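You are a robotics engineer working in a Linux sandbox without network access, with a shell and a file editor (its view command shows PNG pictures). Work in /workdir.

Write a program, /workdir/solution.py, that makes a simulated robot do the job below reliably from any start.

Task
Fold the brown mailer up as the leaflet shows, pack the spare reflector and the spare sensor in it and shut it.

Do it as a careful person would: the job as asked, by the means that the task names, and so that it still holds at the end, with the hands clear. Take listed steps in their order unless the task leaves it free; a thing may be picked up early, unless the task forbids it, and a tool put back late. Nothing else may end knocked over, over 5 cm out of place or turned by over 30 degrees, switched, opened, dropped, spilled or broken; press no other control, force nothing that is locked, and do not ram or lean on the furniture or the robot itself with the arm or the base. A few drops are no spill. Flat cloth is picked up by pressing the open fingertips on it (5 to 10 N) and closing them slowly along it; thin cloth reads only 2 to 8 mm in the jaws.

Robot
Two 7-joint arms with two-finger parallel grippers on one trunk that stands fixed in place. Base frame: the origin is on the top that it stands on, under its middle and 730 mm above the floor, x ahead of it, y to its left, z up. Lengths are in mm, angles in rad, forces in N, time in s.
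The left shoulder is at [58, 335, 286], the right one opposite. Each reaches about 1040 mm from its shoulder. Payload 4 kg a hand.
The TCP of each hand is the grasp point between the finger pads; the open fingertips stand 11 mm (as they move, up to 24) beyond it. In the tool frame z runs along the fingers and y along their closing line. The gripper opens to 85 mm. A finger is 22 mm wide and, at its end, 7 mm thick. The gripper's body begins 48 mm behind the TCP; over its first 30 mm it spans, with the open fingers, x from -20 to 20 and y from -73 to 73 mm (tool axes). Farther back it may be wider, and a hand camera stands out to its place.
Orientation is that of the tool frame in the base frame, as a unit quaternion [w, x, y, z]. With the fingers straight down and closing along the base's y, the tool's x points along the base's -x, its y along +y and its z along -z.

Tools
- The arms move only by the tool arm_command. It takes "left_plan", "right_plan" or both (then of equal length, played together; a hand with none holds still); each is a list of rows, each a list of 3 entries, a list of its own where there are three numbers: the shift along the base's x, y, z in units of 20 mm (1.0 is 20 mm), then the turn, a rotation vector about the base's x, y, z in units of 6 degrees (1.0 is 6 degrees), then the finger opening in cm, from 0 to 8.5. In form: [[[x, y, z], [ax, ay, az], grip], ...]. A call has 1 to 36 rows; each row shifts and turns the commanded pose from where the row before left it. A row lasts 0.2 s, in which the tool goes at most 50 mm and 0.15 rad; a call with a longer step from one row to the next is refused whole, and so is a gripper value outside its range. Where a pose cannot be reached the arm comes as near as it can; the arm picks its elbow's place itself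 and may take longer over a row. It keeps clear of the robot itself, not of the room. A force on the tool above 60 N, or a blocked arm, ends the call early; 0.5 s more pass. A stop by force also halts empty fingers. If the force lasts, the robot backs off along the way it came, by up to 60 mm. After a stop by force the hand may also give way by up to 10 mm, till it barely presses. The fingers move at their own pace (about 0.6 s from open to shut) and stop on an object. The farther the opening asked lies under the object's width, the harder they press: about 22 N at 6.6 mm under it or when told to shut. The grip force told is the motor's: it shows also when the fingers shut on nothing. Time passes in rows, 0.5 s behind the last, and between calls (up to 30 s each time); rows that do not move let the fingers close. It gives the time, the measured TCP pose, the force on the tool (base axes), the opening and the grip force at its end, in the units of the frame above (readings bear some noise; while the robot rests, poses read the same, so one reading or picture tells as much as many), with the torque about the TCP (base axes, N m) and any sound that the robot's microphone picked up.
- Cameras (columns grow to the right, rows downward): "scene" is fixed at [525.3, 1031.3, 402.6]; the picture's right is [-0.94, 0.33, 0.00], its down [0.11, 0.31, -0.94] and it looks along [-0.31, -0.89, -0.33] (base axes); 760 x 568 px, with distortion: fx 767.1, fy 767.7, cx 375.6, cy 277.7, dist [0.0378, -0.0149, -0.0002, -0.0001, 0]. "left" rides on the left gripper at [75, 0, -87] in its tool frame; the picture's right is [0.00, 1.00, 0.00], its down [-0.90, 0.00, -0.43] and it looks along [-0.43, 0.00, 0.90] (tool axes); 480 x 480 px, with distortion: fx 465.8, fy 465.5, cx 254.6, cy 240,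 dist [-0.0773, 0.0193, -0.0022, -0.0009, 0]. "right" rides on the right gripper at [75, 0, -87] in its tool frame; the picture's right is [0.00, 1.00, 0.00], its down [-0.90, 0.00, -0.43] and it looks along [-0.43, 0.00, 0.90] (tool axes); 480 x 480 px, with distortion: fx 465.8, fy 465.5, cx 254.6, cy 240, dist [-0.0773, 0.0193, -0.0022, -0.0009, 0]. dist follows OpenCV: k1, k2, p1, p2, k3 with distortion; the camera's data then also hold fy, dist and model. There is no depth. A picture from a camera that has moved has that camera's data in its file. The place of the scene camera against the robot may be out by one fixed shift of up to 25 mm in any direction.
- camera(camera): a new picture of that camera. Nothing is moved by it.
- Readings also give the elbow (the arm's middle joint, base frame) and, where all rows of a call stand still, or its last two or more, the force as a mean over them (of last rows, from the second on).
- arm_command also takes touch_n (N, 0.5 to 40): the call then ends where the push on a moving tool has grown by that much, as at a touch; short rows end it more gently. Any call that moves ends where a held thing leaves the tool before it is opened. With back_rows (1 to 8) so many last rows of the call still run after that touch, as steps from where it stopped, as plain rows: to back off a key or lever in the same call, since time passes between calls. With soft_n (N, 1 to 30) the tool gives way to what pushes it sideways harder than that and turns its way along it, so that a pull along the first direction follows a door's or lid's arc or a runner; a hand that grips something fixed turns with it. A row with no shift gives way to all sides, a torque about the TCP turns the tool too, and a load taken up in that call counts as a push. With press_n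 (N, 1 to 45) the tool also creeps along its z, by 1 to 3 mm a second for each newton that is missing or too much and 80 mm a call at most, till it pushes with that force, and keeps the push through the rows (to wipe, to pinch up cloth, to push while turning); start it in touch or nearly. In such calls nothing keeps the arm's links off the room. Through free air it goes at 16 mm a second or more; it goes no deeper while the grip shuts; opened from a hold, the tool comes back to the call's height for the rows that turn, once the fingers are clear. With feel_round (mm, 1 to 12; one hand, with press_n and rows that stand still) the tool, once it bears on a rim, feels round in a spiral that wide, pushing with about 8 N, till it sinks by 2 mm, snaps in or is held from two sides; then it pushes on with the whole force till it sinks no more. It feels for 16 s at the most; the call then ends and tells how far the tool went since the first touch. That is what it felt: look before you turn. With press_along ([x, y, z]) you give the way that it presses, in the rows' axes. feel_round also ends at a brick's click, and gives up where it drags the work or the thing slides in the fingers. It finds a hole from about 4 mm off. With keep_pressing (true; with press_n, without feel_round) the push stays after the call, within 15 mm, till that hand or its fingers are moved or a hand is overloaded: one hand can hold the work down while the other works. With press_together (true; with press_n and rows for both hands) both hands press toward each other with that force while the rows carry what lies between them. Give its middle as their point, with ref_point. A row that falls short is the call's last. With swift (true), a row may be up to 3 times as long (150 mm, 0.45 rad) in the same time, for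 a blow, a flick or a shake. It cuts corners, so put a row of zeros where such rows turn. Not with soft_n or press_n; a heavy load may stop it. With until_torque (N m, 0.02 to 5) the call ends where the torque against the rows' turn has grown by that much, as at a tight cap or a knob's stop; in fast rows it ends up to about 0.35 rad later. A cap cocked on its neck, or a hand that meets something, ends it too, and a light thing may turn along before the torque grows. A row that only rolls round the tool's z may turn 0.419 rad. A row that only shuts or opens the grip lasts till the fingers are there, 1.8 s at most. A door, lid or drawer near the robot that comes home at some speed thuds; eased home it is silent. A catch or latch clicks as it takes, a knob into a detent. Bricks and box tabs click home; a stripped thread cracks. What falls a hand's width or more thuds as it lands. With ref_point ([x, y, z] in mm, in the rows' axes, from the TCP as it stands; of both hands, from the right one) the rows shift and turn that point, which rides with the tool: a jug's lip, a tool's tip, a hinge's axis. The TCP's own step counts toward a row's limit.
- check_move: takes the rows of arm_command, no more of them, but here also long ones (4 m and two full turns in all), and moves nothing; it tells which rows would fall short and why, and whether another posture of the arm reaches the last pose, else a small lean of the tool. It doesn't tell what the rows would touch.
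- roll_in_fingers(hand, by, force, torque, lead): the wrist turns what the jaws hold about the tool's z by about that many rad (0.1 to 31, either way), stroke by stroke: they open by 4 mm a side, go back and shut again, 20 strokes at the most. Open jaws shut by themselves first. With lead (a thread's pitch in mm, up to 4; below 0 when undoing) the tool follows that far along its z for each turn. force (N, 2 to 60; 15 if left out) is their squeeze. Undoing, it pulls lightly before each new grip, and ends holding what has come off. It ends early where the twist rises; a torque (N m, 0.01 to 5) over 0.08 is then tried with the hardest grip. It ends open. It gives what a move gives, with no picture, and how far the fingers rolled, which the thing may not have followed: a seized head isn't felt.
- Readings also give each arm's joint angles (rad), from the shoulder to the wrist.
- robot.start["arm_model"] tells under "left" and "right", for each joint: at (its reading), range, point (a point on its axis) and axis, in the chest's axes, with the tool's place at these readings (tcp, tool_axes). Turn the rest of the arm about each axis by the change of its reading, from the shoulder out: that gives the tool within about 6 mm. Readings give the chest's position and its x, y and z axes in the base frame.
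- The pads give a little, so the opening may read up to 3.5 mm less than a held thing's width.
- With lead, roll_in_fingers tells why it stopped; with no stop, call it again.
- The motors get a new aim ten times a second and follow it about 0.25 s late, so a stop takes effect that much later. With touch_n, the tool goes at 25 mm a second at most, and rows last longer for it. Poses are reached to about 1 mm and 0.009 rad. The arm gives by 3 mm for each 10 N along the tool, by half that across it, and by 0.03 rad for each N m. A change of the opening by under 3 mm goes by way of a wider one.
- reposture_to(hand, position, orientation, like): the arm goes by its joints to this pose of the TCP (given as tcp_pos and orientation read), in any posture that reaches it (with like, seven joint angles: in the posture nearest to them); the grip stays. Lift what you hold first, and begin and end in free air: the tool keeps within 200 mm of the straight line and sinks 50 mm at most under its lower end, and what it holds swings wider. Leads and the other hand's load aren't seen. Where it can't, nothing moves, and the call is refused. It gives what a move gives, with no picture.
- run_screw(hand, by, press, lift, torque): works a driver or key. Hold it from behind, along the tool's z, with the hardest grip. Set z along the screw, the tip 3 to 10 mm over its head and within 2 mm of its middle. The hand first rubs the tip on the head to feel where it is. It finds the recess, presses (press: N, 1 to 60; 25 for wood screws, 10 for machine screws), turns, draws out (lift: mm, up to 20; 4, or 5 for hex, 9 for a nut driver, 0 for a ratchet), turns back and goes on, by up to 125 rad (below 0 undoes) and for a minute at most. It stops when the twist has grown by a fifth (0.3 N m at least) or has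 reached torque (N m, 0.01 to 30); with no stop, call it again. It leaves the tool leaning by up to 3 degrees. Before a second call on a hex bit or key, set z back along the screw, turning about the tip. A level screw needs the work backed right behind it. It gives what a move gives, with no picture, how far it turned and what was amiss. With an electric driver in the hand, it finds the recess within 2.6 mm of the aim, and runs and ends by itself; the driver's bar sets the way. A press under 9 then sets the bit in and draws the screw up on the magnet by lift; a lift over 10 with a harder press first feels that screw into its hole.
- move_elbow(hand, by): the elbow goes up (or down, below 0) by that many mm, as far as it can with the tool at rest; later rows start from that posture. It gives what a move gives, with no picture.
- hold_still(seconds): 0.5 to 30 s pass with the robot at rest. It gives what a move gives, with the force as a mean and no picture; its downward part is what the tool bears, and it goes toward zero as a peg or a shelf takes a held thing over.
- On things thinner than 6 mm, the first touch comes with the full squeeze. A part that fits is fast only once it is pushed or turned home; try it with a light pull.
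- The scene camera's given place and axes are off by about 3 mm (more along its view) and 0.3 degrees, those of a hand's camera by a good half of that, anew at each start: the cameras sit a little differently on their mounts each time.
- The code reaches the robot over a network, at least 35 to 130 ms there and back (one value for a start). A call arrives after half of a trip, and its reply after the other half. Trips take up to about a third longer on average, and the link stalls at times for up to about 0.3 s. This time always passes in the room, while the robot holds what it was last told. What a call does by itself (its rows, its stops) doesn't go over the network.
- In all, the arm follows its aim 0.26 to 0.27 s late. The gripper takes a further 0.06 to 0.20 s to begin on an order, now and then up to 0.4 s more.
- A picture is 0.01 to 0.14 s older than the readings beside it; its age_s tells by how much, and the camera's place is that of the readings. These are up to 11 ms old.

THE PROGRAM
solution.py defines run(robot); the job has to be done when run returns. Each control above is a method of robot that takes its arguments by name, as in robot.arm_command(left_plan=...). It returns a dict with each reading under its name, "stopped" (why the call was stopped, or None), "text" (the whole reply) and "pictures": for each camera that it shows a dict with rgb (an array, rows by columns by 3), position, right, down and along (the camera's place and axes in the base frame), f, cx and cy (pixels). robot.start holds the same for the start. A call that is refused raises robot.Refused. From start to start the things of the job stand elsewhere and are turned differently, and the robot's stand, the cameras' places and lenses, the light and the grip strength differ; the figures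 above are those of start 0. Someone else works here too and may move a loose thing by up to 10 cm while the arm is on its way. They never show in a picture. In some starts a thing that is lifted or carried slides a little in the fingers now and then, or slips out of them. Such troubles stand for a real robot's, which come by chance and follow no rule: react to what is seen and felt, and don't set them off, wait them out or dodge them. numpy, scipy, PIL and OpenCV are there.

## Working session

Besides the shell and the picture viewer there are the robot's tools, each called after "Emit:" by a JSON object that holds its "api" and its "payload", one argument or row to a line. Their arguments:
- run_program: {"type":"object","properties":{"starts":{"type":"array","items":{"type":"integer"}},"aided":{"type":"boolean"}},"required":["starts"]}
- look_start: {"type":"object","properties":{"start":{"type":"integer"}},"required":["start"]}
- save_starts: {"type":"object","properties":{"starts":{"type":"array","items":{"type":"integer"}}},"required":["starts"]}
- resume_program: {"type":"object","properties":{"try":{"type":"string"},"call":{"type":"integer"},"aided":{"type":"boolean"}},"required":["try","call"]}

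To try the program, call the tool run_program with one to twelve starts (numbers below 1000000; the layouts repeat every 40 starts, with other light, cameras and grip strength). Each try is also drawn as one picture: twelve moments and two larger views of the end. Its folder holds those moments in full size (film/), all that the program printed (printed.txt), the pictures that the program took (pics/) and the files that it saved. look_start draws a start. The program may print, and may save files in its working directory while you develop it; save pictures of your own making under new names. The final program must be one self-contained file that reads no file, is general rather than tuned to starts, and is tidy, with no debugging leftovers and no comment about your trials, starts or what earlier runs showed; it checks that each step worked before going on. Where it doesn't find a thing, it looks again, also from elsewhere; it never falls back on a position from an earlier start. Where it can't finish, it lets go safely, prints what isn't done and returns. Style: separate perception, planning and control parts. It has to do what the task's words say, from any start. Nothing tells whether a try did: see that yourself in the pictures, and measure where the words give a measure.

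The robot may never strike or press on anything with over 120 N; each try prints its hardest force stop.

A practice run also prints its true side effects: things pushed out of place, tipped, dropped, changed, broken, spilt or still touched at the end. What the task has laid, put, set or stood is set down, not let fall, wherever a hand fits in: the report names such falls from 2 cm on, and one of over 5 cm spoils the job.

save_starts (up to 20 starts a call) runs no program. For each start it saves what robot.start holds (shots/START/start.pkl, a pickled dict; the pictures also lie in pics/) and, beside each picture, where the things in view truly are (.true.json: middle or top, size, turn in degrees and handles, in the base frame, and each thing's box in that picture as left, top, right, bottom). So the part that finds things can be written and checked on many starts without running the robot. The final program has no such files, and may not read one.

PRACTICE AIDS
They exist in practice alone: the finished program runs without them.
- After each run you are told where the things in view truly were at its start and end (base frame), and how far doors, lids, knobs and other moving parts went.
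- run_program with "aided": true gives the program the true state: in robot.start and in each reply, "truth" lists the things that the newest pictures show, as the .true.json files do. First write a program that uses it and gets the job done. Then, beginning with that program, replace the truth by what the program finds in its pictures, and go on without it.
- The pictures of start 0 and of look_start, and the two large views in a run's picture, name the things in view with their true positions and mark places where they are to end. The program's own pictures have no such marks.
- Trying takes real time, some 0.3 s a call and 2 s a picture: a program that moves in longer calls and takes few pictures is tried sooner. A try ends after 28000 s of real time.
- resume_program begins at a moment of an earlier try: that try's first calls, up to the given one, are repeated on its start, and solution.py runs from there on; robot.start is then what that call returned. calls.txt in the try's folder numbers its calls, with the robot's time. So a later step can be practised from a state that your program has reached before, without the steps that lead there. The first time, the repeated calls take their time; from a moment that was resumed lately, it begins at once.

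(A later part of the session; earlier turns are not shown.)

Emit:
{"api": "run_program", "payload": {
  "starts": [17,20,22,2,7,13,15,26],
  "aided": true
}}

```text
start 17: the program ran to its end; ended at 739 s after 286 calls; force stops 0; side effects: none; picture: runs/055_start17/film.png
truly, at the start (base frame, mm): brown mailer middle [240.0, 227.0, 2.0], turned 111.0 degrees; spare reflector middle [316.0, 578.0, 9.0], turned 54.0 degrees; brown mailer inside top [236.0, 226.0, 3.0], turned 111.0 degrees; spare sensor middle [75.0, -145.0, 11.0], turned 36.0 degrees; brown mailer left inner wall middle [316.0, 32.0, 2.0], turned to 0.0 degrees (shut 90.0, open 0.0); brown mailer left wall top middle [303.0, 64.0, 2.0], turned to 0.0 degrees (shut 90.0, open 0.0); brown mailer left outer wall middle [291.0, 96.0, 2.0], turned to 0.0 degrees (shut 90.0, open 0.0); brown mailer left front ear middle [379.0, 136.0, 2.0], turned to -0.0 degrees (shut 90.0, open 0.0); brown mailer left back ear middle [199.0, 66.0, 2.0], turned to 0.0 degrees (shut 90.0, open 0.0); rusty roller middle [185.0, 984.0, 28.0], turned 90.0 degrees; brown mailer front wall middle [331.0, 262.0, 2.0], turned to 0.0 degrees (shut 90.0, open 0.0); roller cradle middle [185.0, 1020.0, 10.0], turned 90.0 degrees; brown mailer left lid wing middle [101.0, 44.0, 2.0], turned to 0.0 degrees (shut 90.0, open 0.0); brown mailer back wall middle [149.0, 191.0, 2.0], turned to -0.0 degrees (shut 90.0, open 0.0); brown mailer lid middle [59.0, 157.0, 2.0], turned to -0.0 degrees (shut 90.0, open 0.0)
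truly, at the end (base frame, mm): brown mailer middle [284.0, -1.0, 2.0], turned 90.0 degrees; brown mailer left wall top middle [284.0, -106.0, 65.0], turned to 82.0 degrees (shut 90.0, open 0.0); brown mailer right wall top middle [284.0, 104.0, 65.0], turned to 87.2 degrees (shut 90.0, open 0.0); brown mailer left front ear middle [323.0, -106.0, 34.0], turned to 89.6 degrees (shut 90.0, open 0.0); brown mailer right front ear middle [323.0, 104.0, 34.0], turned to 89.6 degrees (shut 90.0, open 0.0); brown mailer left outer wall middle [284.0, -110.0, 33.0], turned to 89.6 degrees (shut 90.0, open 0.0); brown mailer right outer wall middle [284.0, 107.0, 33.0], turned to 89.5 degrees (shut 90.0, open 0.0); brown mailer left lid wing middle [280.0, -99.0, 39.0], turned to 89.0 degrees (shut 90.0, open 0.0); brown mailer left inner wall middle [284.0, -103.0, 34.0], turned to 97.3 degrees (shut 90.0, open 0.0); brown mailer right lid wing middle [280.0, 96.0, 39.0], turned to 89.0 degrees (shut 90.0, open 0.0); brown mailer right inner wall middle [284.0, 100.0, 34.0], turned to 92.1 degrees (shut 90.0, open 0.0); brown mailer lid middle [280.0, -1.0, 62.0], turned to 95.0 degrees (shut 90.0, open 0.0); brown mailer front wall middle [353.0, -1.0, 33.0], turned to 86.4 degrees (shut 90.0, open 0.0); brown mailer tuck flap middle [346.0, -1.0, 32.0], turned to 84.1 degrees (shut 90.0, open 0.0); brown mailer back wall middle [216.0, -1.0, 33.0], turned to 87.0 degrees (shut 90.0, open 0.0); lid middle [280.0, -560.0, 22.0], turned -90.0 degrees
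truly, parts that move: brown mailer left inner wall turns from 90 (shut) to 0 (open) degrees: 0 at the start, 0 to 110.3 on the way, 97.3 at the end; brown mailer left wall top turns from 90 (shut) to 0 (open) degrees: 0 at the start, 0 to 89.1 on the way, 82 at the end; brown mailer left outer wall turns from 90 (shut) to 0 (open) degrees: 0 at the start, -0.1 to 90.4 on the way, 89.6 at the end; brown mailer left front ear turns from 90 (shut) to 0 (open) degrees: -0 at the start, -78.9 to 166.4 on the way, 89.6 at the end; brown mailer left back ear turns from 90 (shut) to 0 (open) degrees: 0 at the start, 0 to 172 on the way, 89.6 at the end; brown mailer front wall turns from 90 (shut) to 0 (open) degrees: 0 at the start, 0 to 161.7 on the way, 86.4 at the end; brown mailer left lid wing turns from 90 (shut) to 0 (open) degrees: 0 at the start, -0.2 to 94.8 on the way, 89 at the end; brown mailer back wall turns from 90 (shut) to 0 (open) degrees: -0 at the start, -0 to 89.5 on the way, 87 at the end
fold front wall: the front wall did not rise
Done: the mailer is folded, packed and shut.

start 20: the program ran to its end; ended at 679 s after 264 calls; force stops 0; side effects: none; picture: runs/055_start20/film.png
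truly, at the start (base frame, mm): brown mailer middle [222.0, -104.0, 2.0], turned 62.0 degrees; spare reflector middle [242.0, 184.0, 9.0], turned -63.0 degrees; brown mailer inside top [219.0, -103.0, 3.0], turned 62.0 degrees; spare sensor middle [252.0, -596.0, 11.0], turned -68.0 degrees; lid middle [280.0, -860.0, 22.0], turned -90.0 degrees; brown mailer right front ear middle [371.0, -31.0, 2.0], turned to -0.0 degrees (shut 90.0, open 0.0); brown mailer front wall middle [308.0, -151.0, 2.0], turned to 0.0 degrees (shut 90.0, open 0.0); penetrating oil can middle [280.0, -860.0, -51.0], turned -90.0 degrees; dustpan middle [420.0, -950.0, 399.0], turned -90.0 degrees; brown mailer right wall top middle [305.0, 50.0, 2.0], turned to 0.0 degrees (shut 90.0, open 0.0); brown mailer right outer wall middle [289.0, 19.0, 2.0], turned to 0.0 degrees (shut 90.0, open 0.0); brown mailer right inner wall middle [321.0, 80.0, 2.0], turned to 0.0 degrees (shut 90.0, open 0.0); leaflet middle [-145.0, -459.0, 133.0], turned 97.0 degrees
truly, at the end (base frame, mm): brown mailer middle [283.0, 1.0, 2.0], turned 91.0 degrees; brown mailer left wall top middle [285.0, -104.0, 65.0], turned to 81.9 degrees (shut 90.0, open 0.0); brown mailer right wall top middle [281.0, 106.0, 65.0], turned to 87.1 degrees (shut 90.0, open 0.0); brown mailer left front ear middle [324.0, -103.0, 33.0], turned to 89.6 degrees (shut 90.0, open 0.0); brown mailer right front ear middle [319.0, 107.0, 33.0], turned to 89.6 degrees (shut 90.0, open 0.0); brown mailer left outer wall middle [285.0, -107.0, 33.0], turned to 89.6 degrees (shut 90.0, open 0.0); brown mailer right outer wall middle [281.0, 110.0, 33.0], turned to 89.5 degrees (shut 90.0, open 0.0); brown mailer left lid wing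 middle [281.0, -96.0, 39.0], turned to 89.0 degrees (shut 90.0, open 0.0); brown mailer left inner wall middle [285.0, -100.0, 34.0], turned to 97.4 degrees (shut 90.0, open 0.0); brown mailer right lid wing middle [277.0, 98.0, 39.0], turned to 89.0 degrees (shut 90.0, open 0.0); brown mailer right inner wall middle [281.0, 102.0, 34.0], turned to 92.2 degrees (shut 90.0, open 0.0); brown mailer lid middle [278.0, 1.0, 62.0], turned to 95.1 degrees (shut 90.0, open 0.0); brown mailer front wall middle [351.0, 3.0, 33.0], turned to 86.8 degrees (shut 90.0, open 0.0); brown mailer tuck flap middle [345.0, 2.0, 32.0], turned to 83.9 degrees (shut 90.0, open 0.0); brown mailer back wall middle [215.0, 0.0, 33.0], turned to 86.9 degrees (shut 90.0, open 0.0)
truly, parts that move: brown mailer right front ear turns from 90 (shut) to 0 (open) degrees: -0 at the start, -78.8 to 171.4 on the way, 89.6 at the end; brown mailer front wall turns from 90 (shut) to 0 (open) degrees: 0 at the start, 0 to 161.8 on the way, 86.8 at the end; brown mailer right wall top turns from 90 (shut) to 0 (open) degrees: 0 at the start, 0 to 95.5 on the way, 87.1 at the end; brown mailer right outer wall turns from 90 (shut) to 0 (open) degrees: 0 at the start, -0.1 to 90.4 on the way, 89.5 at the end; brown mailer right inner wall turns from 90 (shut) to 0 (open) degrees: 0 at the start, 0 to 109.1 on the way, 92.2 at the end; brown mailer left front ear turns from 90 (shut) to 0 (open) degrees: -0 at the start, -78.8 to 168.1 on the way, 89.6 at the end; brown mailer left outer wall turns from 90 (shut) to 0 (open) degrees: 0 at the start, -0.1 to 90.4 on the way, 89.6 at the end; brown mailer left wall top turns from 90 (shut) to 0 (open) degrees: 0 at the start, 0 to 88.8 on the way, 81.9 at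 the end
Done: the mailer is folded, packed and shut.

start 22: the program ran to its end; ended at 774 s after 321 calls; force stops 0; side effects: none; picture: runs/055_start22/film.png
truly, at the start (base frame, mm): brown mailer middle [184.0, -117.0, 2.0], turned 103.0 degrees; spare reflector middle [245.0, 187.0, 9.0], turned 39.0 degrees; brown mailer inside top [180.0, -118.0, 3.0], turned 103.0 degrees; spare sensor middle [-7.0, -519.0, 11.0], turned 66.0 degrees; brown mailer front wall middle [279.0, -96.0, 2.0], turned to 0.0 degrees (shut 90.0, open 0.0); brown mailer left front ear middle [308.0, -227.0, 2.0], turned to -0.0 degrees (shut 90.0, open 0.0); brown mailer right front ear middle [248.0, 36.0, 2.0], turned to -0.0 degrees (shut 90.0, open 0.0); brown mailer left inner wall middle [231.0, -321.0, 2.0], turned to 0.0 degrees (shut 90.0, open 0.0); brown mailer left outer wall middle [215.0, -254.0, 2.0], turned to 0.0 degrees (shut 90.0, open 0.0); brown mailer left wall top middle [223.0, -288.0, 2.0], turned to 0.0 degrees (shut 90.0, open 0.0); brown mailer right outer wall middle [153.0, 19.0, 2.0], turned to 0.0 degrees (shut 90.0, open 0.0); brown mailer right wall top middle [145.0, 53.0, 2.0], turned to 0.0 degrees (shut 90.0, open 0.0); brown mailer right inner wall middle [138.0, 87.0, 2.0], turned to 0.0 degrees (shut 90.0, open 0.0); brown mailer back wall middle [88.0, -139.0, 2.0], turned to -0.0 degrees (shut 90.0, open 0.0)
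truly, at the end (base frame, mm): brown mailer middle [272.0, -2.0, 2.0], turned 92.0 degrees; brown mailer left wall top middle [275.0, -107.0, 65.0], turned to 79.3 degrees (shut 90.0, open 0.0); brown mailer right wall top middle [269.0, 104.0, 65.0], turned to 82.3 degrees (shut 90.0, open 0.0); brown mailer right front ear middle [309.0, 105.0, 34.0], turned to 89.5 degrees (shut 90.0, open 0.0); brown mailer left front ear middle [315.0, -106.0, 34.0], turned to 89.6 degrees (shut 90.0, open 0.0); brown mailer left outer wall middle [275.0, -110.0, 33.0], turned to 89.6 degrees (shut 90.0, open 0.0); brown mailer right outer wall middle [269.0, 107.0, 33.0], turned to 89.6 degrees (shut 90.0, open 0.0); brown mailer left lid wing middle [272.0, -99.0, 39.0], turned to 89.0 degrees (shut 90.0, open 0.0); brown mailer right lid wing middle [267.0, 96.0, 39.0], turned to 89.0 degrees (shut 90.0, open 0.0); brown mailer left inner wall middle [275.0, -103.0, 35.0], turned to 99.9 degrees (shut 90.0, open 0.0); brown mailer right inner wall middle [269.0, 100.0, 34.0], turned to 97.0 degrees (shut 90.0, open 0.0); brown mailer lid middle [269.0, -2.0, 62.0], turned to 93.5 degrees (shut 90.0, open 0.0); brown mailer front wall middle [342.0, 0.0, 33.0], turned to 84.7 degrees (shut 90.0, open 0.0); brown mailer tuck flap middle [335.0, 0.0, 32.0], turned to 85.6 degrees (shut 90.0, open 0.0); brown mailer back wall middle [205.0, -3.0, 33.0], turned to 88.5 degrees (shut 90.0, open 0.0)
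truly, parts that move: brown mailer front wall turns from 90 (shut) to 0 (open) degrees: 0 at the start, 0 to 161.8 on the way, 84.7 at the end; brown mailer left front ear turns from 90 (shut) to 0 (open) degrees: -0 at the start, -78.9 to 166.1 on the way, 89.6 at the end; brown mailer right front ear turns from 90 (shut) to 0 (open) degrees: -0 at the start, -78.9 to 164.9 on the way, 89.5 at the end; brown mailer left inner wall turns from 90 (shut) to 0 (open) degrees: 0 at the start, 0 to 110.7 on the way, 99.9 at the end; brown mailer left outer wall turns from 90 (shut) to 0 (open) degrees: 0 at the start, -0.1 to 90.4 on the way, 89.6 at the end; brown mailer left wall top turns from 90 (shut) to 0 (open) degrees: 0 at the start, -0.1 to 80.7 on the way, 79.3 at the end; brown mailer right outer wall turns from 90 (shut) to 0 (open) degrees: 0 at the start, -0.1 to 90.4 on the way, 89.6 at the end; brown mailer right wall top turns from 90 (shut) to 0 (open) degrees: 0 at the start, 0 to 91.6 on the way, 82.3 at the end
fold front wall: the front wall did not rise
Done: the mailer is folded, packed and shut.

start 2: the program ran to its end; ended at 762 s after 312 calls; force stops 0; side effects: none; picture: runs/055_start2/film.png
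truly, at the start (base frame, mm): brown mailer middle [209.0, -46.0, 2.0], turned 68.0 degrees; spare reflector middle [187.0, 277.0, 9.0], turned -41.0 degrees; brown mailer inside top [205.0, -44.0, 3.0], turned 68.0 degrees; spare sensor middle [290.0, -343.0, 11.0], turned -157.0 degrees; brown mailer right front ear middle [349.0, 43.0, 2.0], turned to -0.0 degrees (shut 90.0, open 0.0); brown mailer right inner wall middle [288.0, 148.0, 2.0], turned to 0.0 degrees (shut 90.0, open 0.0); brown mailer right wall top middle [275.0, 116.0, 2.0], turned to 0.0 degrees (shut 90.0, open 0.0); brown mailer right outer wall middle [262.0, 84.0, 2.0], turned to 0.0 degrees (shut 90.0, open 0.0); brown mailer left front ear middle [248.0, -207.0, 2.0], turned to -0.0 degrees (shut 90.0, open 0.0); brown mailer front wall middle [300.0, -82.0, 2.0], turned to 0.0 degrees (shut 90.0, open 0.0); brown mailer right back ear middle [170.0, 116.0, 2.0], turned to 0.0 degrees (shut 90.0, open 0.0); brown mailer left wall top middle [144.0, -208.0, 2.0], turned to 0.0 degrees (shut 90.0, open 0.0); brown mailer left outer wall middle [157.0, -176.0, 2.0], turned to 0.0 degrees (shut 90.0, open 0.0); brown mailer left inner wall middle [131.0, -240.0, 2.0], turned to 0.0 degrees (shut 90.0, open 0.0); brown mailer back wall middle [118.0, -9.0, 2.0], turned to -0.0 degrees (shut 90.0, open 0.0)
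truly, at the end (base frame, mm): brown mailer middle [283.0, 0.0, 2.0], turned 90.0 degrees; brown mailer right wall top middle [283.0, 105.0, 65.0], turned to 84.7 degrees (shut 90.0, open 0.0); brown mailer left wall top middle [284.0, -105.0, 65.0], turned to 81.8 degrees (shut 90.0, open 0.0); brown mailer right front ear middle [321.0, 105.0, 33.0], turned to 89.6 degrees (shut 90.0, open 0.0); brown mailer left front ear middle [322.0, -105.0, 33.0], turned to 89.6 degrees (shut 90.0, open 0.0); brown mailer right outer wall middle [283.0, 108.0, 33.0], turned to 89.6 degrees (shut 90.0, open 0.0); brown mailer left outer wall middle [284.0, -109.0, 33.0], turned to 89.6 degrees (shut 90.0, open 0.0); brown mailer right lid wing middle [279.0, 97.0, 39.0], turned to 89.0 degrees (shut 90.0, open 0.0); brown mailer right inner wall middle [283.0, 101.0, 34.0], turned to 94.6 degrees (shut 90.0, open 0.0); brown mailer left lid wing middle [279.0, -98.0, 39.0], turned to 89.0 degrees (shut 90.0, open 0.0); brown mailer left inner wall middle [284.0, -102.0, 34.0], turned to 97.5 degrees (shut 90.0, open 0.0); brown mailer lid middle [278.0, 0.0, 62.0], turned to 95.1 degrees (shut 90.0, open 0.0); brown mailer front wall middle [352.0, 0.0, 33.0], turned to 86.8 degrees (shut 90.0, open 0.0); brown mailer tuck flap middle [345.0, 0.0, 32.0], turned to 84.0 degrees (shut 90.0, open 0.0); brown mailer back wall middle [215.0, 0.0, 33.0], turned to 86.9 degrees (shut 90.0, open 0.0)
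truly, parts that move: brown mailer right front ear turns from 90 (shut) to 0 (open) degrees: -0 at the start, -78.8 to 170.6 on the way, 89.6 at the end; brown mailer right inner wall turns from 90 (shut) to 0 (open) degrees: 0 at the start, 0 to 101.3 on the way, 94.6 at the end; brown mailer right wall top turns from 90 (shut) to 0 (open) degrees: 0 at the start, 0 to 95 on the way, 84.7 at the end; brown mailer right outer wall turns from 90 (shut) to 0 (open) degrees: 0 at the start, -0.1 to 90.4 on the way, 89.6 at the end; brown mailer left front ear turns from 90 (shut) to 0 (open) degrees: -0 at the start, -78.8 to 165.9 on the way, 89.6 at the end; brown mailer front wall turns from 90 (shut) to 0 (open) degrees: 0 at the start, 0 to 161.8 on the way, 86.8 at the end; brown mailer right back ear turns from 90 (shut) to 0 (open) degrees: 0 at the start, 0 to 172 on the way, 89.6 at the end; brown mailer left wall top turns from 90 (shut) to 0 (open) degrees: 0 at the start, 0 to 87.9 on the way, 81.8 at the end
fold front wall: a hand did not get to its place (out of reach)
fold front wall: the front wall did not rise
Done: the mailer is folded, packed and shut.

start 7: the program ran to its end; ended at 691 s after 264 calls; force stops 0; side effects: none; picture: runs/055_start7/film.png
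truly, at the start (base frame, mm): brown mailer middle [280.0, 50.0, 2.0], turned 72.0 degrees; spare reflector middle [181.0, 340.0, 9.0], turned -16.0 degrees; brown mailer inside top [276.0, 52.0, 3.0], turned 72.0 degrees; spare sensor middle [208.0, -265.0, 11.0], turned -126.0 degrees; brown mailer left front ear middle [330.0, -108.0, 2.0], turned to -0.0 degrees (shut 90.0, open 0.0); brown mailer right inner wall middle [344.0, 249.0, 2.0], turned to 0.0 degrees (shut 90.0, open 0.0); brown mailer right front ear middle [413.0, 149.0, 2.0], turned to -0.0 degrees (shut 90.0, open 0.0); brown mailer front wall middle [373.0, 20.0, 2.0], turned to 0.0 degrees (shut 90.0, open 0.0); brown mailer right wall top middle [334.0, 217.0, 2.0], turned to 0.0 degrees (shut 90.0, open 0.0); brown mailer right outer wall middle [323.0, 184.0, 2.0], turned to 0.0 degrees (shut 90.0, open 0.0); brown mailer left outer wall middle [236.0, -83.0, 2.0], turned to 0.0 degrees (shut 90.0, open 0.0); brown mailer left wall top middle [226.0, -116.0, 2.0], turned to 0.0 degrees (shut 90.0, open 0.0); brown mailer left inner wall middle [215.0, -149.0, 2.0], turned to 0.0 degrees (shut 90.0, open 0.0); brown mailer right back ear middle [229.0, 208.0, 2.0], turned to 0.0 degrees (shut 90.0, open 0.0); brown mailer left back ear middle [146.0, -48.0, 2.0], turned to 0.0 degrees (shut 90.0, open 0.0); brown mailer back wall middle [186.0, 81.0, 2.0], turned to -0.0 degrees (shut 90.0, open 0.0)
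truly, at the end (base frame, mm): brown mailer middle [282.0, 1.0, 2.0], turned 89.0 degrees; brown mailer right wall top middle [284.0, 106.0, 65.0], turned to 87.3 degrees (shut 90.0, open 0.0); brown mailer left wall top middle [280.0, -104.0, 65.0], turned to 82.4 degrees (shut 90.0, open 0.0); brown mailer left front ear middle [319.0, -105.0, 34.0], turned to 89.6 degrees (shut 90.0, open 0.0); brown mailer right front ear middle [322.0, 105.0, 34.0], turned to 89.5 degrees (shut 90.0, open 0.0); brown mailer right outer wall middle [284.0, 109.0, 33.0], turned to 89.5 degrees (shut 90.0, open 0.0); brown mailer left outer wall middle [280.0, -108.0, 33.0], turned to 89.6 degrees (shut 90.0, open 0.0); brown mailer right lid wing middle [279.0, 98.0, 39.0], turned to 89.0 degrees (shut 90.0, open 0.0); brown mailer right inner wall middle [284.0, 102.0, 34.0], turned to 92.1 degrees (shut 90.0, open 0.0); brown mailer left lid wing middle [276.0, -97.0, 39.0], turned to 89.0 degrees (shut 90.0, open 0.0); brown mailer left inner wall middle [280.0, -101.0, 34.0], turned to 96.9 degrees (shut 90.0, open 0.0); brown mailer lid middle [277.0, 1.0, 62.0], turned to 95.4 degrees (shut 90.0, open 0.0); brown mailer front wall middle [351.0, 0.0, 33.0], turned to 86.0 degrees (shut 90.0, open 0.0); brown mailer tuck flap middle [343.0, 0.0, 32.0], turned to 83.6 degrees (shut 90.0, open 0.0); brown mailer back wall middle [214.0, 2.0, 33.0], turned to 86.6 degrees (shut 90.0, open 0.0)
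truly, parts that move: brown mailer left front ear turns from 90 (shut) to 0 (open) degrees: -0 at the start, -78.9 to 167.2 on the way, 89.6 at the end; brown mailer right inner wall turns from 90 (shut) to 0 (open) degrees: 0 at the start, 0 to 110.2 on the way, 92.1 at the end; brown mailer right front ear turns from 90 (shut) to 0 (open) degrees: -0 at the start, -78.9 to 170.7 on the way, 89.5 at the end; brown mailer front wall turns from 90 (shut) to 0 (open) degrees: 0 at the start, 0 to 161.7 on the way, 86 at the end; brown mailer right wall top turns from 90 (shut) to 0 (open) degrees: 0 at the start, 0 to 93.7 on the way, 87.3 at the end; brown mailer right outer wall turns from 90 (shut) to 0 (open) degrees: 0 at the start, -0.1 to 90.4 on the way, 89.5 at the end; brown mailer left outer wall turns from 90 (shut) to 0 (open) degrees: 0 at the start, -0.1 to 90.4 on the way, 89.6 at the end; brown mailer left wall top turns from 90 (shut) to 0 (open) degrees: 0 at the start, 0 to 89.5 on the way, 82.4 at the end
Done: the mailer is folded, packed and shut.

start 13: the program ran to its end; ended at 639 s after 247 calls; force stops 0; side effects: none; picture: runs/055_start13/film.png
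truly, at the start (base frame, mm): brown mailer middle [170.0, 22.0, 2.0], turned 84.0 degrees; spare reflector middle [248.0, 326.0, 9.0], turned -58.0 degrees; brown mailer inside top [166.0, 23.0, 3.0], turned 84.0 degrees; spare sensor middle [293.0, -332.0, 11.0], turned 169.0 degrees; brown mailer left front ear middle [253.0, -121.0, 2.0], turned to -0.0 degrees (shut 90.0, open 0.0); brown mailer front wall middle [267.0, 13.0, 2.0], turned to 0.0 degrees (shut 90.0, open 0.0); brown mailer right front ear middle [279.0, 147.0, 2.0], turned to -0.0 degrees (shut 90.0, open 0.0); brown mailer left outer wall middle [156.0, -117.0, 2.0], turned to 0.0 degrees (shut 90.0, open 0.0); brown mailer left wall top middle [153.0, -152.0, 2.0], turned to 0.0 degrees (shut 90.0, open 0.0); brown mailer left inner wall middle [149.0, -186.0, 2.0], turned to 0.0 degrees (shut 90.0, open 0.0); brown mailer right wall top middle [187.0, 196.0, 2.0], turned to 0.0 degrees (shut 90.0, open 0.0); brown mailer right inner wall middle [190.0, 230.0, 2.0], turned to 0.0 degrees (shut 90.0, open 0.0); brown mailer right outer wall middle [183.0, 162.0, 2.0], turned to 0.0 degrees (shut 90.0, open 0.0)
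truly, at the end (base frame, mm): brown mailer middle [284.0, -1.0, 2.0], turned 91.0 degrees; brown mailer left wall top middle [285.0, -106.0, 65.0], turned to 80.4 degrees (shut 90.0, open 0.0); brown mailer right wall top middle [282.0, 105.0, 65.0], turned to 83.9 degrees (shut 90.0, open 0.0); brown mailer left front ear middle [324.0, -105.0, 33.0], turned to 89.6 degrees (shut 90.0, open 0.0); brown mailer right front ear middle [320.0, 105.0, 33.0], turned to 89.6 degrees (shut 90.0, open 0.0); brown mailer left outer wall middle [285.0, -109.0, 33.0], turned to 89.6 degrees (shut 90.0, open 0.0); brown mailer right outer wall middle [282.0, 108.0, 33.0], turned to 89.6 degrees (shut 90.0, open 0.0); brown mailer left lid wing middle [281.0, -98.0, 39.0], turned to 89.0 degrees (shut 90.0, open 0.0); brown mailer left inner wall middle [285.0, -102.0, 35.0], turned to 98.8 degrees (shut 90.0, open 0.0); brown mailer right lid wing middle [278.0, 97.0, 39.0], turned to 89.0 degrees (shut 90.0, open 0.0); brown mailer right inner wall middle [282.0, 101.0, 34.0], turned to 95.5 degrees (shut 90.0, open 0.0); brown mailer lid middle [279.0, -1.0, 62.0], turned to 94.7 degrees (shut 90.0, open 0.0); brown mailer front wall middle [352.0, 1.0, 33.0], turned to 86.6 degrees (shut 90.0, open 0.0); brown mailer tuck flap middle [345.0, 0.0, 32.0], turned to 84.4 degrees (shut 90.0, open 0.0); brown mailer back wall middle [216.0, -2.0, 33.0], turned to 87.3 degrees (shut 90.0, open 0.0)
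truly, parts that move: brown mailer left front ear turns from 90 (shut) to 0 (open) degrees: -0 at the start, -78.9 to 166.5 on the way, 89.6 at the end; brown mailer front wall turns from 90 (shut) to 0 (open) degrees: 0 at the start, 0 to 161.8 on the way, 86.6 at the end; brown mailer right front ear turns from 90 (shut) to 0 (open) degrees: -0 at the start, -78.9 to 172 on the way, 89.6 at the end; brown mailer left outer wall turns from 90 (shut) to 0 (open) degrees: 0 at the start, -0.1 to 90.5 on the way, 89.6 at the end; brown mailer left wall top turns from 90 (shut) to 0 (open) degrees: 0 at the start, 0 to 86.2 on the way, 80.4 at the end; brown mailer left inner wall turns from 90 (shut) to 0 (open) degrees: 0 at the start, 0 to 110.2 on the way, 98.8 at the end; brown mailer right wall top turns from 90 (shut) to 0 (open) degrees: 0 at the start, 0 to 95.9 on the way, 83.9 at the end; brown mailer right inner wall turns from 90 (shut) to 0 (open) degrees: 0 at the start, 0 to 109.4 on the way, 95.5 at the end
Done: the mailer is folded, packed and shut.

start 15: the program ran to its end; ended at 679 s after 264 calls; force stops 0; side effects: none; picture: runs/055_start15/film.png
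truly, at the start (base frame, mm): brown mailer middle [315.0, 8.0, 2.0], turned 88.0 degrees; spare reflector middle [196.0, 401.0, 9.0], turned 70.0 degrees; brown mailer inside top [311.0, 8.0, 3.0], turned 88.0 degrees; spare sensor middle [166.0, -242.0, 11.0], turned 0.0 degrees; brown mailer left front ear middle [406.0, -131.0, 2.0], turned to -0.0 degrees (shut 90.0, open 0.0); brown mailer right front ear middle [416.0, 139.0, 2.0], turned to -0.0 degrees (shut 90.0, open 0.0); brown mailer front wall middle [412.0, 4.0, 2.0], turned to 0.0 degrees (shut 90.0, open 0.0); brown mailer left outer wall middle [310.0, -132.0, 2.0], turned to 0.0 degrees (shut 90.0, open 0.0); brown mailer right inner wall middle [322.0, 217.0, 2.0], turned to 0.0 degrees (shut 90.0, open 0.0); brown mailer right wall top middle [321.0, 182.0, 2.0], turned to 0.0 degrees (shut 90.0, open 0.0); brown mailer left wall top middle [308.0, -167.0, 2.0], turned to 0.0 degrees (shut 90.0, open 0.0); brown mailer right outer wall middle [320.0, 147.0, 2.0], turned to 0.0 degrees (shut 90.0, open 0.0); brown mailer left inner wall middle [307.0, -202.0, 2.0], turned to 0.0 degrees (shut 90.0, open 0.0); brown mailer right back ear middle [223.0, 146.0, 2.0], turned to 0.0 degrees (shut 90.0, open 0.0); brown mailer left back ear middle [213.0, -124.0, 2.0], turned to 0.0 degrees (shut 90.0, open 0.0); brown mailer back wall middle [216.0, 11.0, 2.0], turned to -0.0 degrees (shut 90.0, open 0.0)
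truly, at the end (base frame, mm): brown mailer middle [283.0, 0.0, 2.0], turned 91.0 degrees; brown mailer right wall top middle [282.0, 105.0, 65.0], turned to 86.7 degrees (shut 90.0, open 0.0); brown mailer left wall top middle [285.0, -105.0, 65.0], turned to 82.2 degrees (shut 90.0, open 0.0); brown mailer right front ear middle [320.0, 106.0, 33.0], turned to 89.6 degrees (shut 90.0, open 0.0); brown mailer left front ear middle [323.0, -104.0, 33.0], turned to 89.6 degrees (shut 90.0, open 0.0); brown mailer right outer wall middle [282.0, 109.0, 33.0], turned to 89.5 degrees (shut 90.0, open 0.0); brown mailer right lid wing middle [277.0, 98.0, 39.0], turned to 89.0 degrees (shut 90.0, open 0.0); brown mailer right inner wall middle [282.0, 102.0, 34.0], turned to 92.7 degrees (shut 90.0, open 0.0); brown mailer left outer wall middle [285.0, -108.0, 33.0], turned to 89.6 degrees (shut 90.0, open 0.0); brown mailer left lid wing middle [280.0, -97.0, 39.0], turned to 89.0 degrees (shut 90.0, open 0.0); brown mailer left inner wall middle [285.0, -101.0, 34.0], turned to 97.1 degrees (shut 90.0, open 0.0); brown mailer lid middle [278.0, 0.0, 62.0], turned to 95.4 degrees (shut 90.0, open 0.0); brown mailer front wall middle [351.0, 1.0, 33.0], turned to 86.8 degrees (shut 90.0, open 0.0); brown mailer tuck flap middle [345.0, 1.0, 32.0], turned to 83.6 degrees (shut 90.0, open 0.0); brown mailer back wall middle [215.0, -1.0, 33.0], turned to 86.6 degrees (shut 90.0, open 0.0)
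truly, parts that move: brown mailer left front ear turns from 90 (shut) to 0 (open) degrees: -0 at the start, -78.8 to 166.5 on the way, 89.6 at the end; brown mailer right front ear turns from 90 (shut) to 0 (open) degrees: -0 at the start, -78.8 to 172 on the way, 89.6 at the end; brown mailer front wall turns from 90 (shut) to 0 (open) degrees: 0 at the start, 0 to 161.8 on the way, 86.8 at the end; brown mailer left outer wall turns from 90 (shut) to 0 (open) degrees: 0 at the start, -0.1 to 90.4 on the way, 89.6 at the end; brown mailer right inner wall turns from 90 (shut) to 0 (open) degrees: 0 at the start, 0 to 109.3 on the way, 92.7 at the end; brown mailer right wall top turns from 90 (shut) to 0 (open) degrees: 0 at the start, 0 to 98.8 on the way, 86.7 at the end; brown mailer left wall top turns from 90 (shut) to 0 (open) degrees: 0 at the start, 0 to 88.9 on the way, 82.2 at the end; brown mailer right outer wall turns from 90 (shut) to 0 (open) degrees: 0 at the start, -0.1 to 90.4 on the way, 89.5 at the end
Done: the mailer is folded, packed and shut.

start 26: the program ran to its end; ended at 691 s after 266 calls; force stops 0; side effects: none; picture: runs/055_start26/film.png
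truly, at the start (base frame, mm): brown mailer middle [212.0, -104.0, 2.0], turned 65.0 degrees; spare reflector middle [192.0, 256.0, 9.0], turned -45.0 degrees; brown mailer inside top [208.0, -102.0, 3.0], turned 65.0 degrees; spare sensor middle [255.0, -574.0, 11.0], turned 165.0 degrees; brown mailer right front ear middle [356.0, -21.0, 2.0], turned to -0.0 degrees (shut 90.0, open 0.0); brown mailer right outer wall middle [270.0, 23.0, 2.0], turned to 0.0 degrees (shut 90.0, open 0.0); brown mailer right wall top middle [285.0, 55.0, 2.0], turned to 0.0 degrees (shut 90.0, open 0.0); brown mailer right inner wall middle [299.0, 86.0, 2.0], turned to 0.0 degrees (shut 90.0, open 0.0); lid middle [280.0, -860.0, 22.0], turned -90.0 degrees; brown mailer front wall middle [301.0, -144.0, 2.0], turned to 0.0 degrees (shut 90.0, open 0.0); brown mailer right back ear middle [180.0, 59.0, 2.0], turned to 0.0 degrees (shut 90.0, open 0.0); brown mailer back wall middle [123.0, -63.0, 2.0], turned to -0.0 degrees (shut 90.0, open 0.0); penetrating oil can middle [280.0, -860.0, -51.0], turned -90.0 degrees; brown mailer left front ear middle [244.0, -267.0, 2.0], turned to -0.0 degrees (shut 90.0, open 0.0); brown mailer right lid wing middle [84.0, 87.0, 2.0], turned to 0.0 degrees (shut 90.0, open 0.0); brown mailer left outer wall middle [154.0, -231.0, 2.0], turned to 0.0 degrees (shut 90.0, open 0.0)
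truly, at the end (base frame, mm): brown mailer middle [284.0, -3.0, 2.0], turned 90.0 degrees; brown mailer left wall top middle [284.0, -108.0, 65.0], turned to 83.0 degrees (shut 90.0, open 0.0); brown mailer right wall top middle [285.0, 102.0, 65.0], turned to 85.7 degrees (shut 90.0, open 0.0); brown mailer left front ear middle [322.0, -108.0, 33.0], turned to 89.6 degrees (shut 90.0, open 0.0); brown mailer right front ear middle [323.0, 102.0, 33.0], turned to 89.6 degrees (shut 90.0, open 0.0); brown mailer right outer wall middle [285.0, 105.0, 33.0], turned to 89.5 degrees (shut 90.0, open 0.0); brown mailer left outer wall middle [284.0, -112.0, 33.0], turned to 89.6 degrees (shut 90.0, open 0.0); brown mailer left lid wing middle [280.0, -101.0, 39.0], turned to 89.0 degrees (shut 90.0, open 0.0); brown mailer right lid wing middle [281.0, 94.0, 39.0], turned to 89.0 degrees (shut 90.0, open 0.0); brown mailer left inner wall middle [284.0, -105.0, 34.0], turned to 96.3 degrees (shut 90.0, open 0.0); brown mailer right inner wall middle [285.0, 98.0, 34.0], turned to 93.7 degrees (shut 90.0, open 0.0); brown mailer lid middle [279.0, -3.0, 62.0], turned to 95.2 degrees (shut 90.0, open 0.0); brown mailer front wall middle [353.0, -3.0, 33.0], turned to 86.7 degrees (shut 90.0, open 0.0); brown mailer tuck flap middle [346.0, -3.0, 32.0], turned to 83.8 degrees (shut 90.0, open 0.0); brown mailer back wall middle [216.0, -3.0, 33.0], turned to 86.8 degrees (shut 90.0, open 0.0)
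truly, parts that move: brown mailer right front ear turns from 90 (shut) to 0 (open) degrees: -0 at the start, -78.8 to 171.3 on the way, 89.6 at the end; brown mailer right outer wall turns from 90 (shut) to 0 (open) degrees: 0 at the start, -0.1 to 90.4 on the way, 89.5 at the end; brown mailer right wall top turns from 90 (shut) to 0 (open) degrees: 0 at the start, 0 to 95.9 on the way, 85.7 at the end; brown mailer right inner wall turns from 90 (shut) to 0 (open) degrees: 0 at the start, 0 to 109.6 on the way, 93.7 at the end; brown mailer front wall turns from 90 (shut) to 0 (open) degrees: 0 at the start, 0 to 161.8 on the way, 86.7 at the end; brown mailer right back ear turns from 90 (shut) to 0 (open) degrees: 0 at the start, 0 to 172 on the way, 89.6 at the end; brown mailer back wall turns from 90 (shut) to 0 (open) degrees: -0 at the start, -0 to 89.1 on the way, 86.8 at the end; brown mailer left front ear turns from 90 (shut) to 0 (open) degrees: -0 at the start, -78.8 to 166.3 on the way, 89.6 at the end
Done: the mailer is folded, packed and shut.
```

```bash
cd /workdir && ls && cp -r src keep/src_055 && wc -l src/* && ls runs 2>/dev/null | tail -20
```

```text
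L.sh
dev
keep
log.txt
mk.py
mk.sh
pics
runs
shots
solution.py
src
start0
tab.py
  142 src/a_head.py
   91 src/a_model.py
   83 src/b_items.py
  285 src/b_see.py
  165 src/c_control.py
  257 src/c_plan.py
   60 src/dbg.py
  633 src/e_job.py
 1716 total
052_start4
053_start4
054_start1
054_start12
054_start17
054_start18
054_start20
054_start22
054_start32
054_start34
054_start5
054_start6
055_start13
055_start15
055_start17
055_start2
055_start20
055_start22
055_start26
055_start7
```

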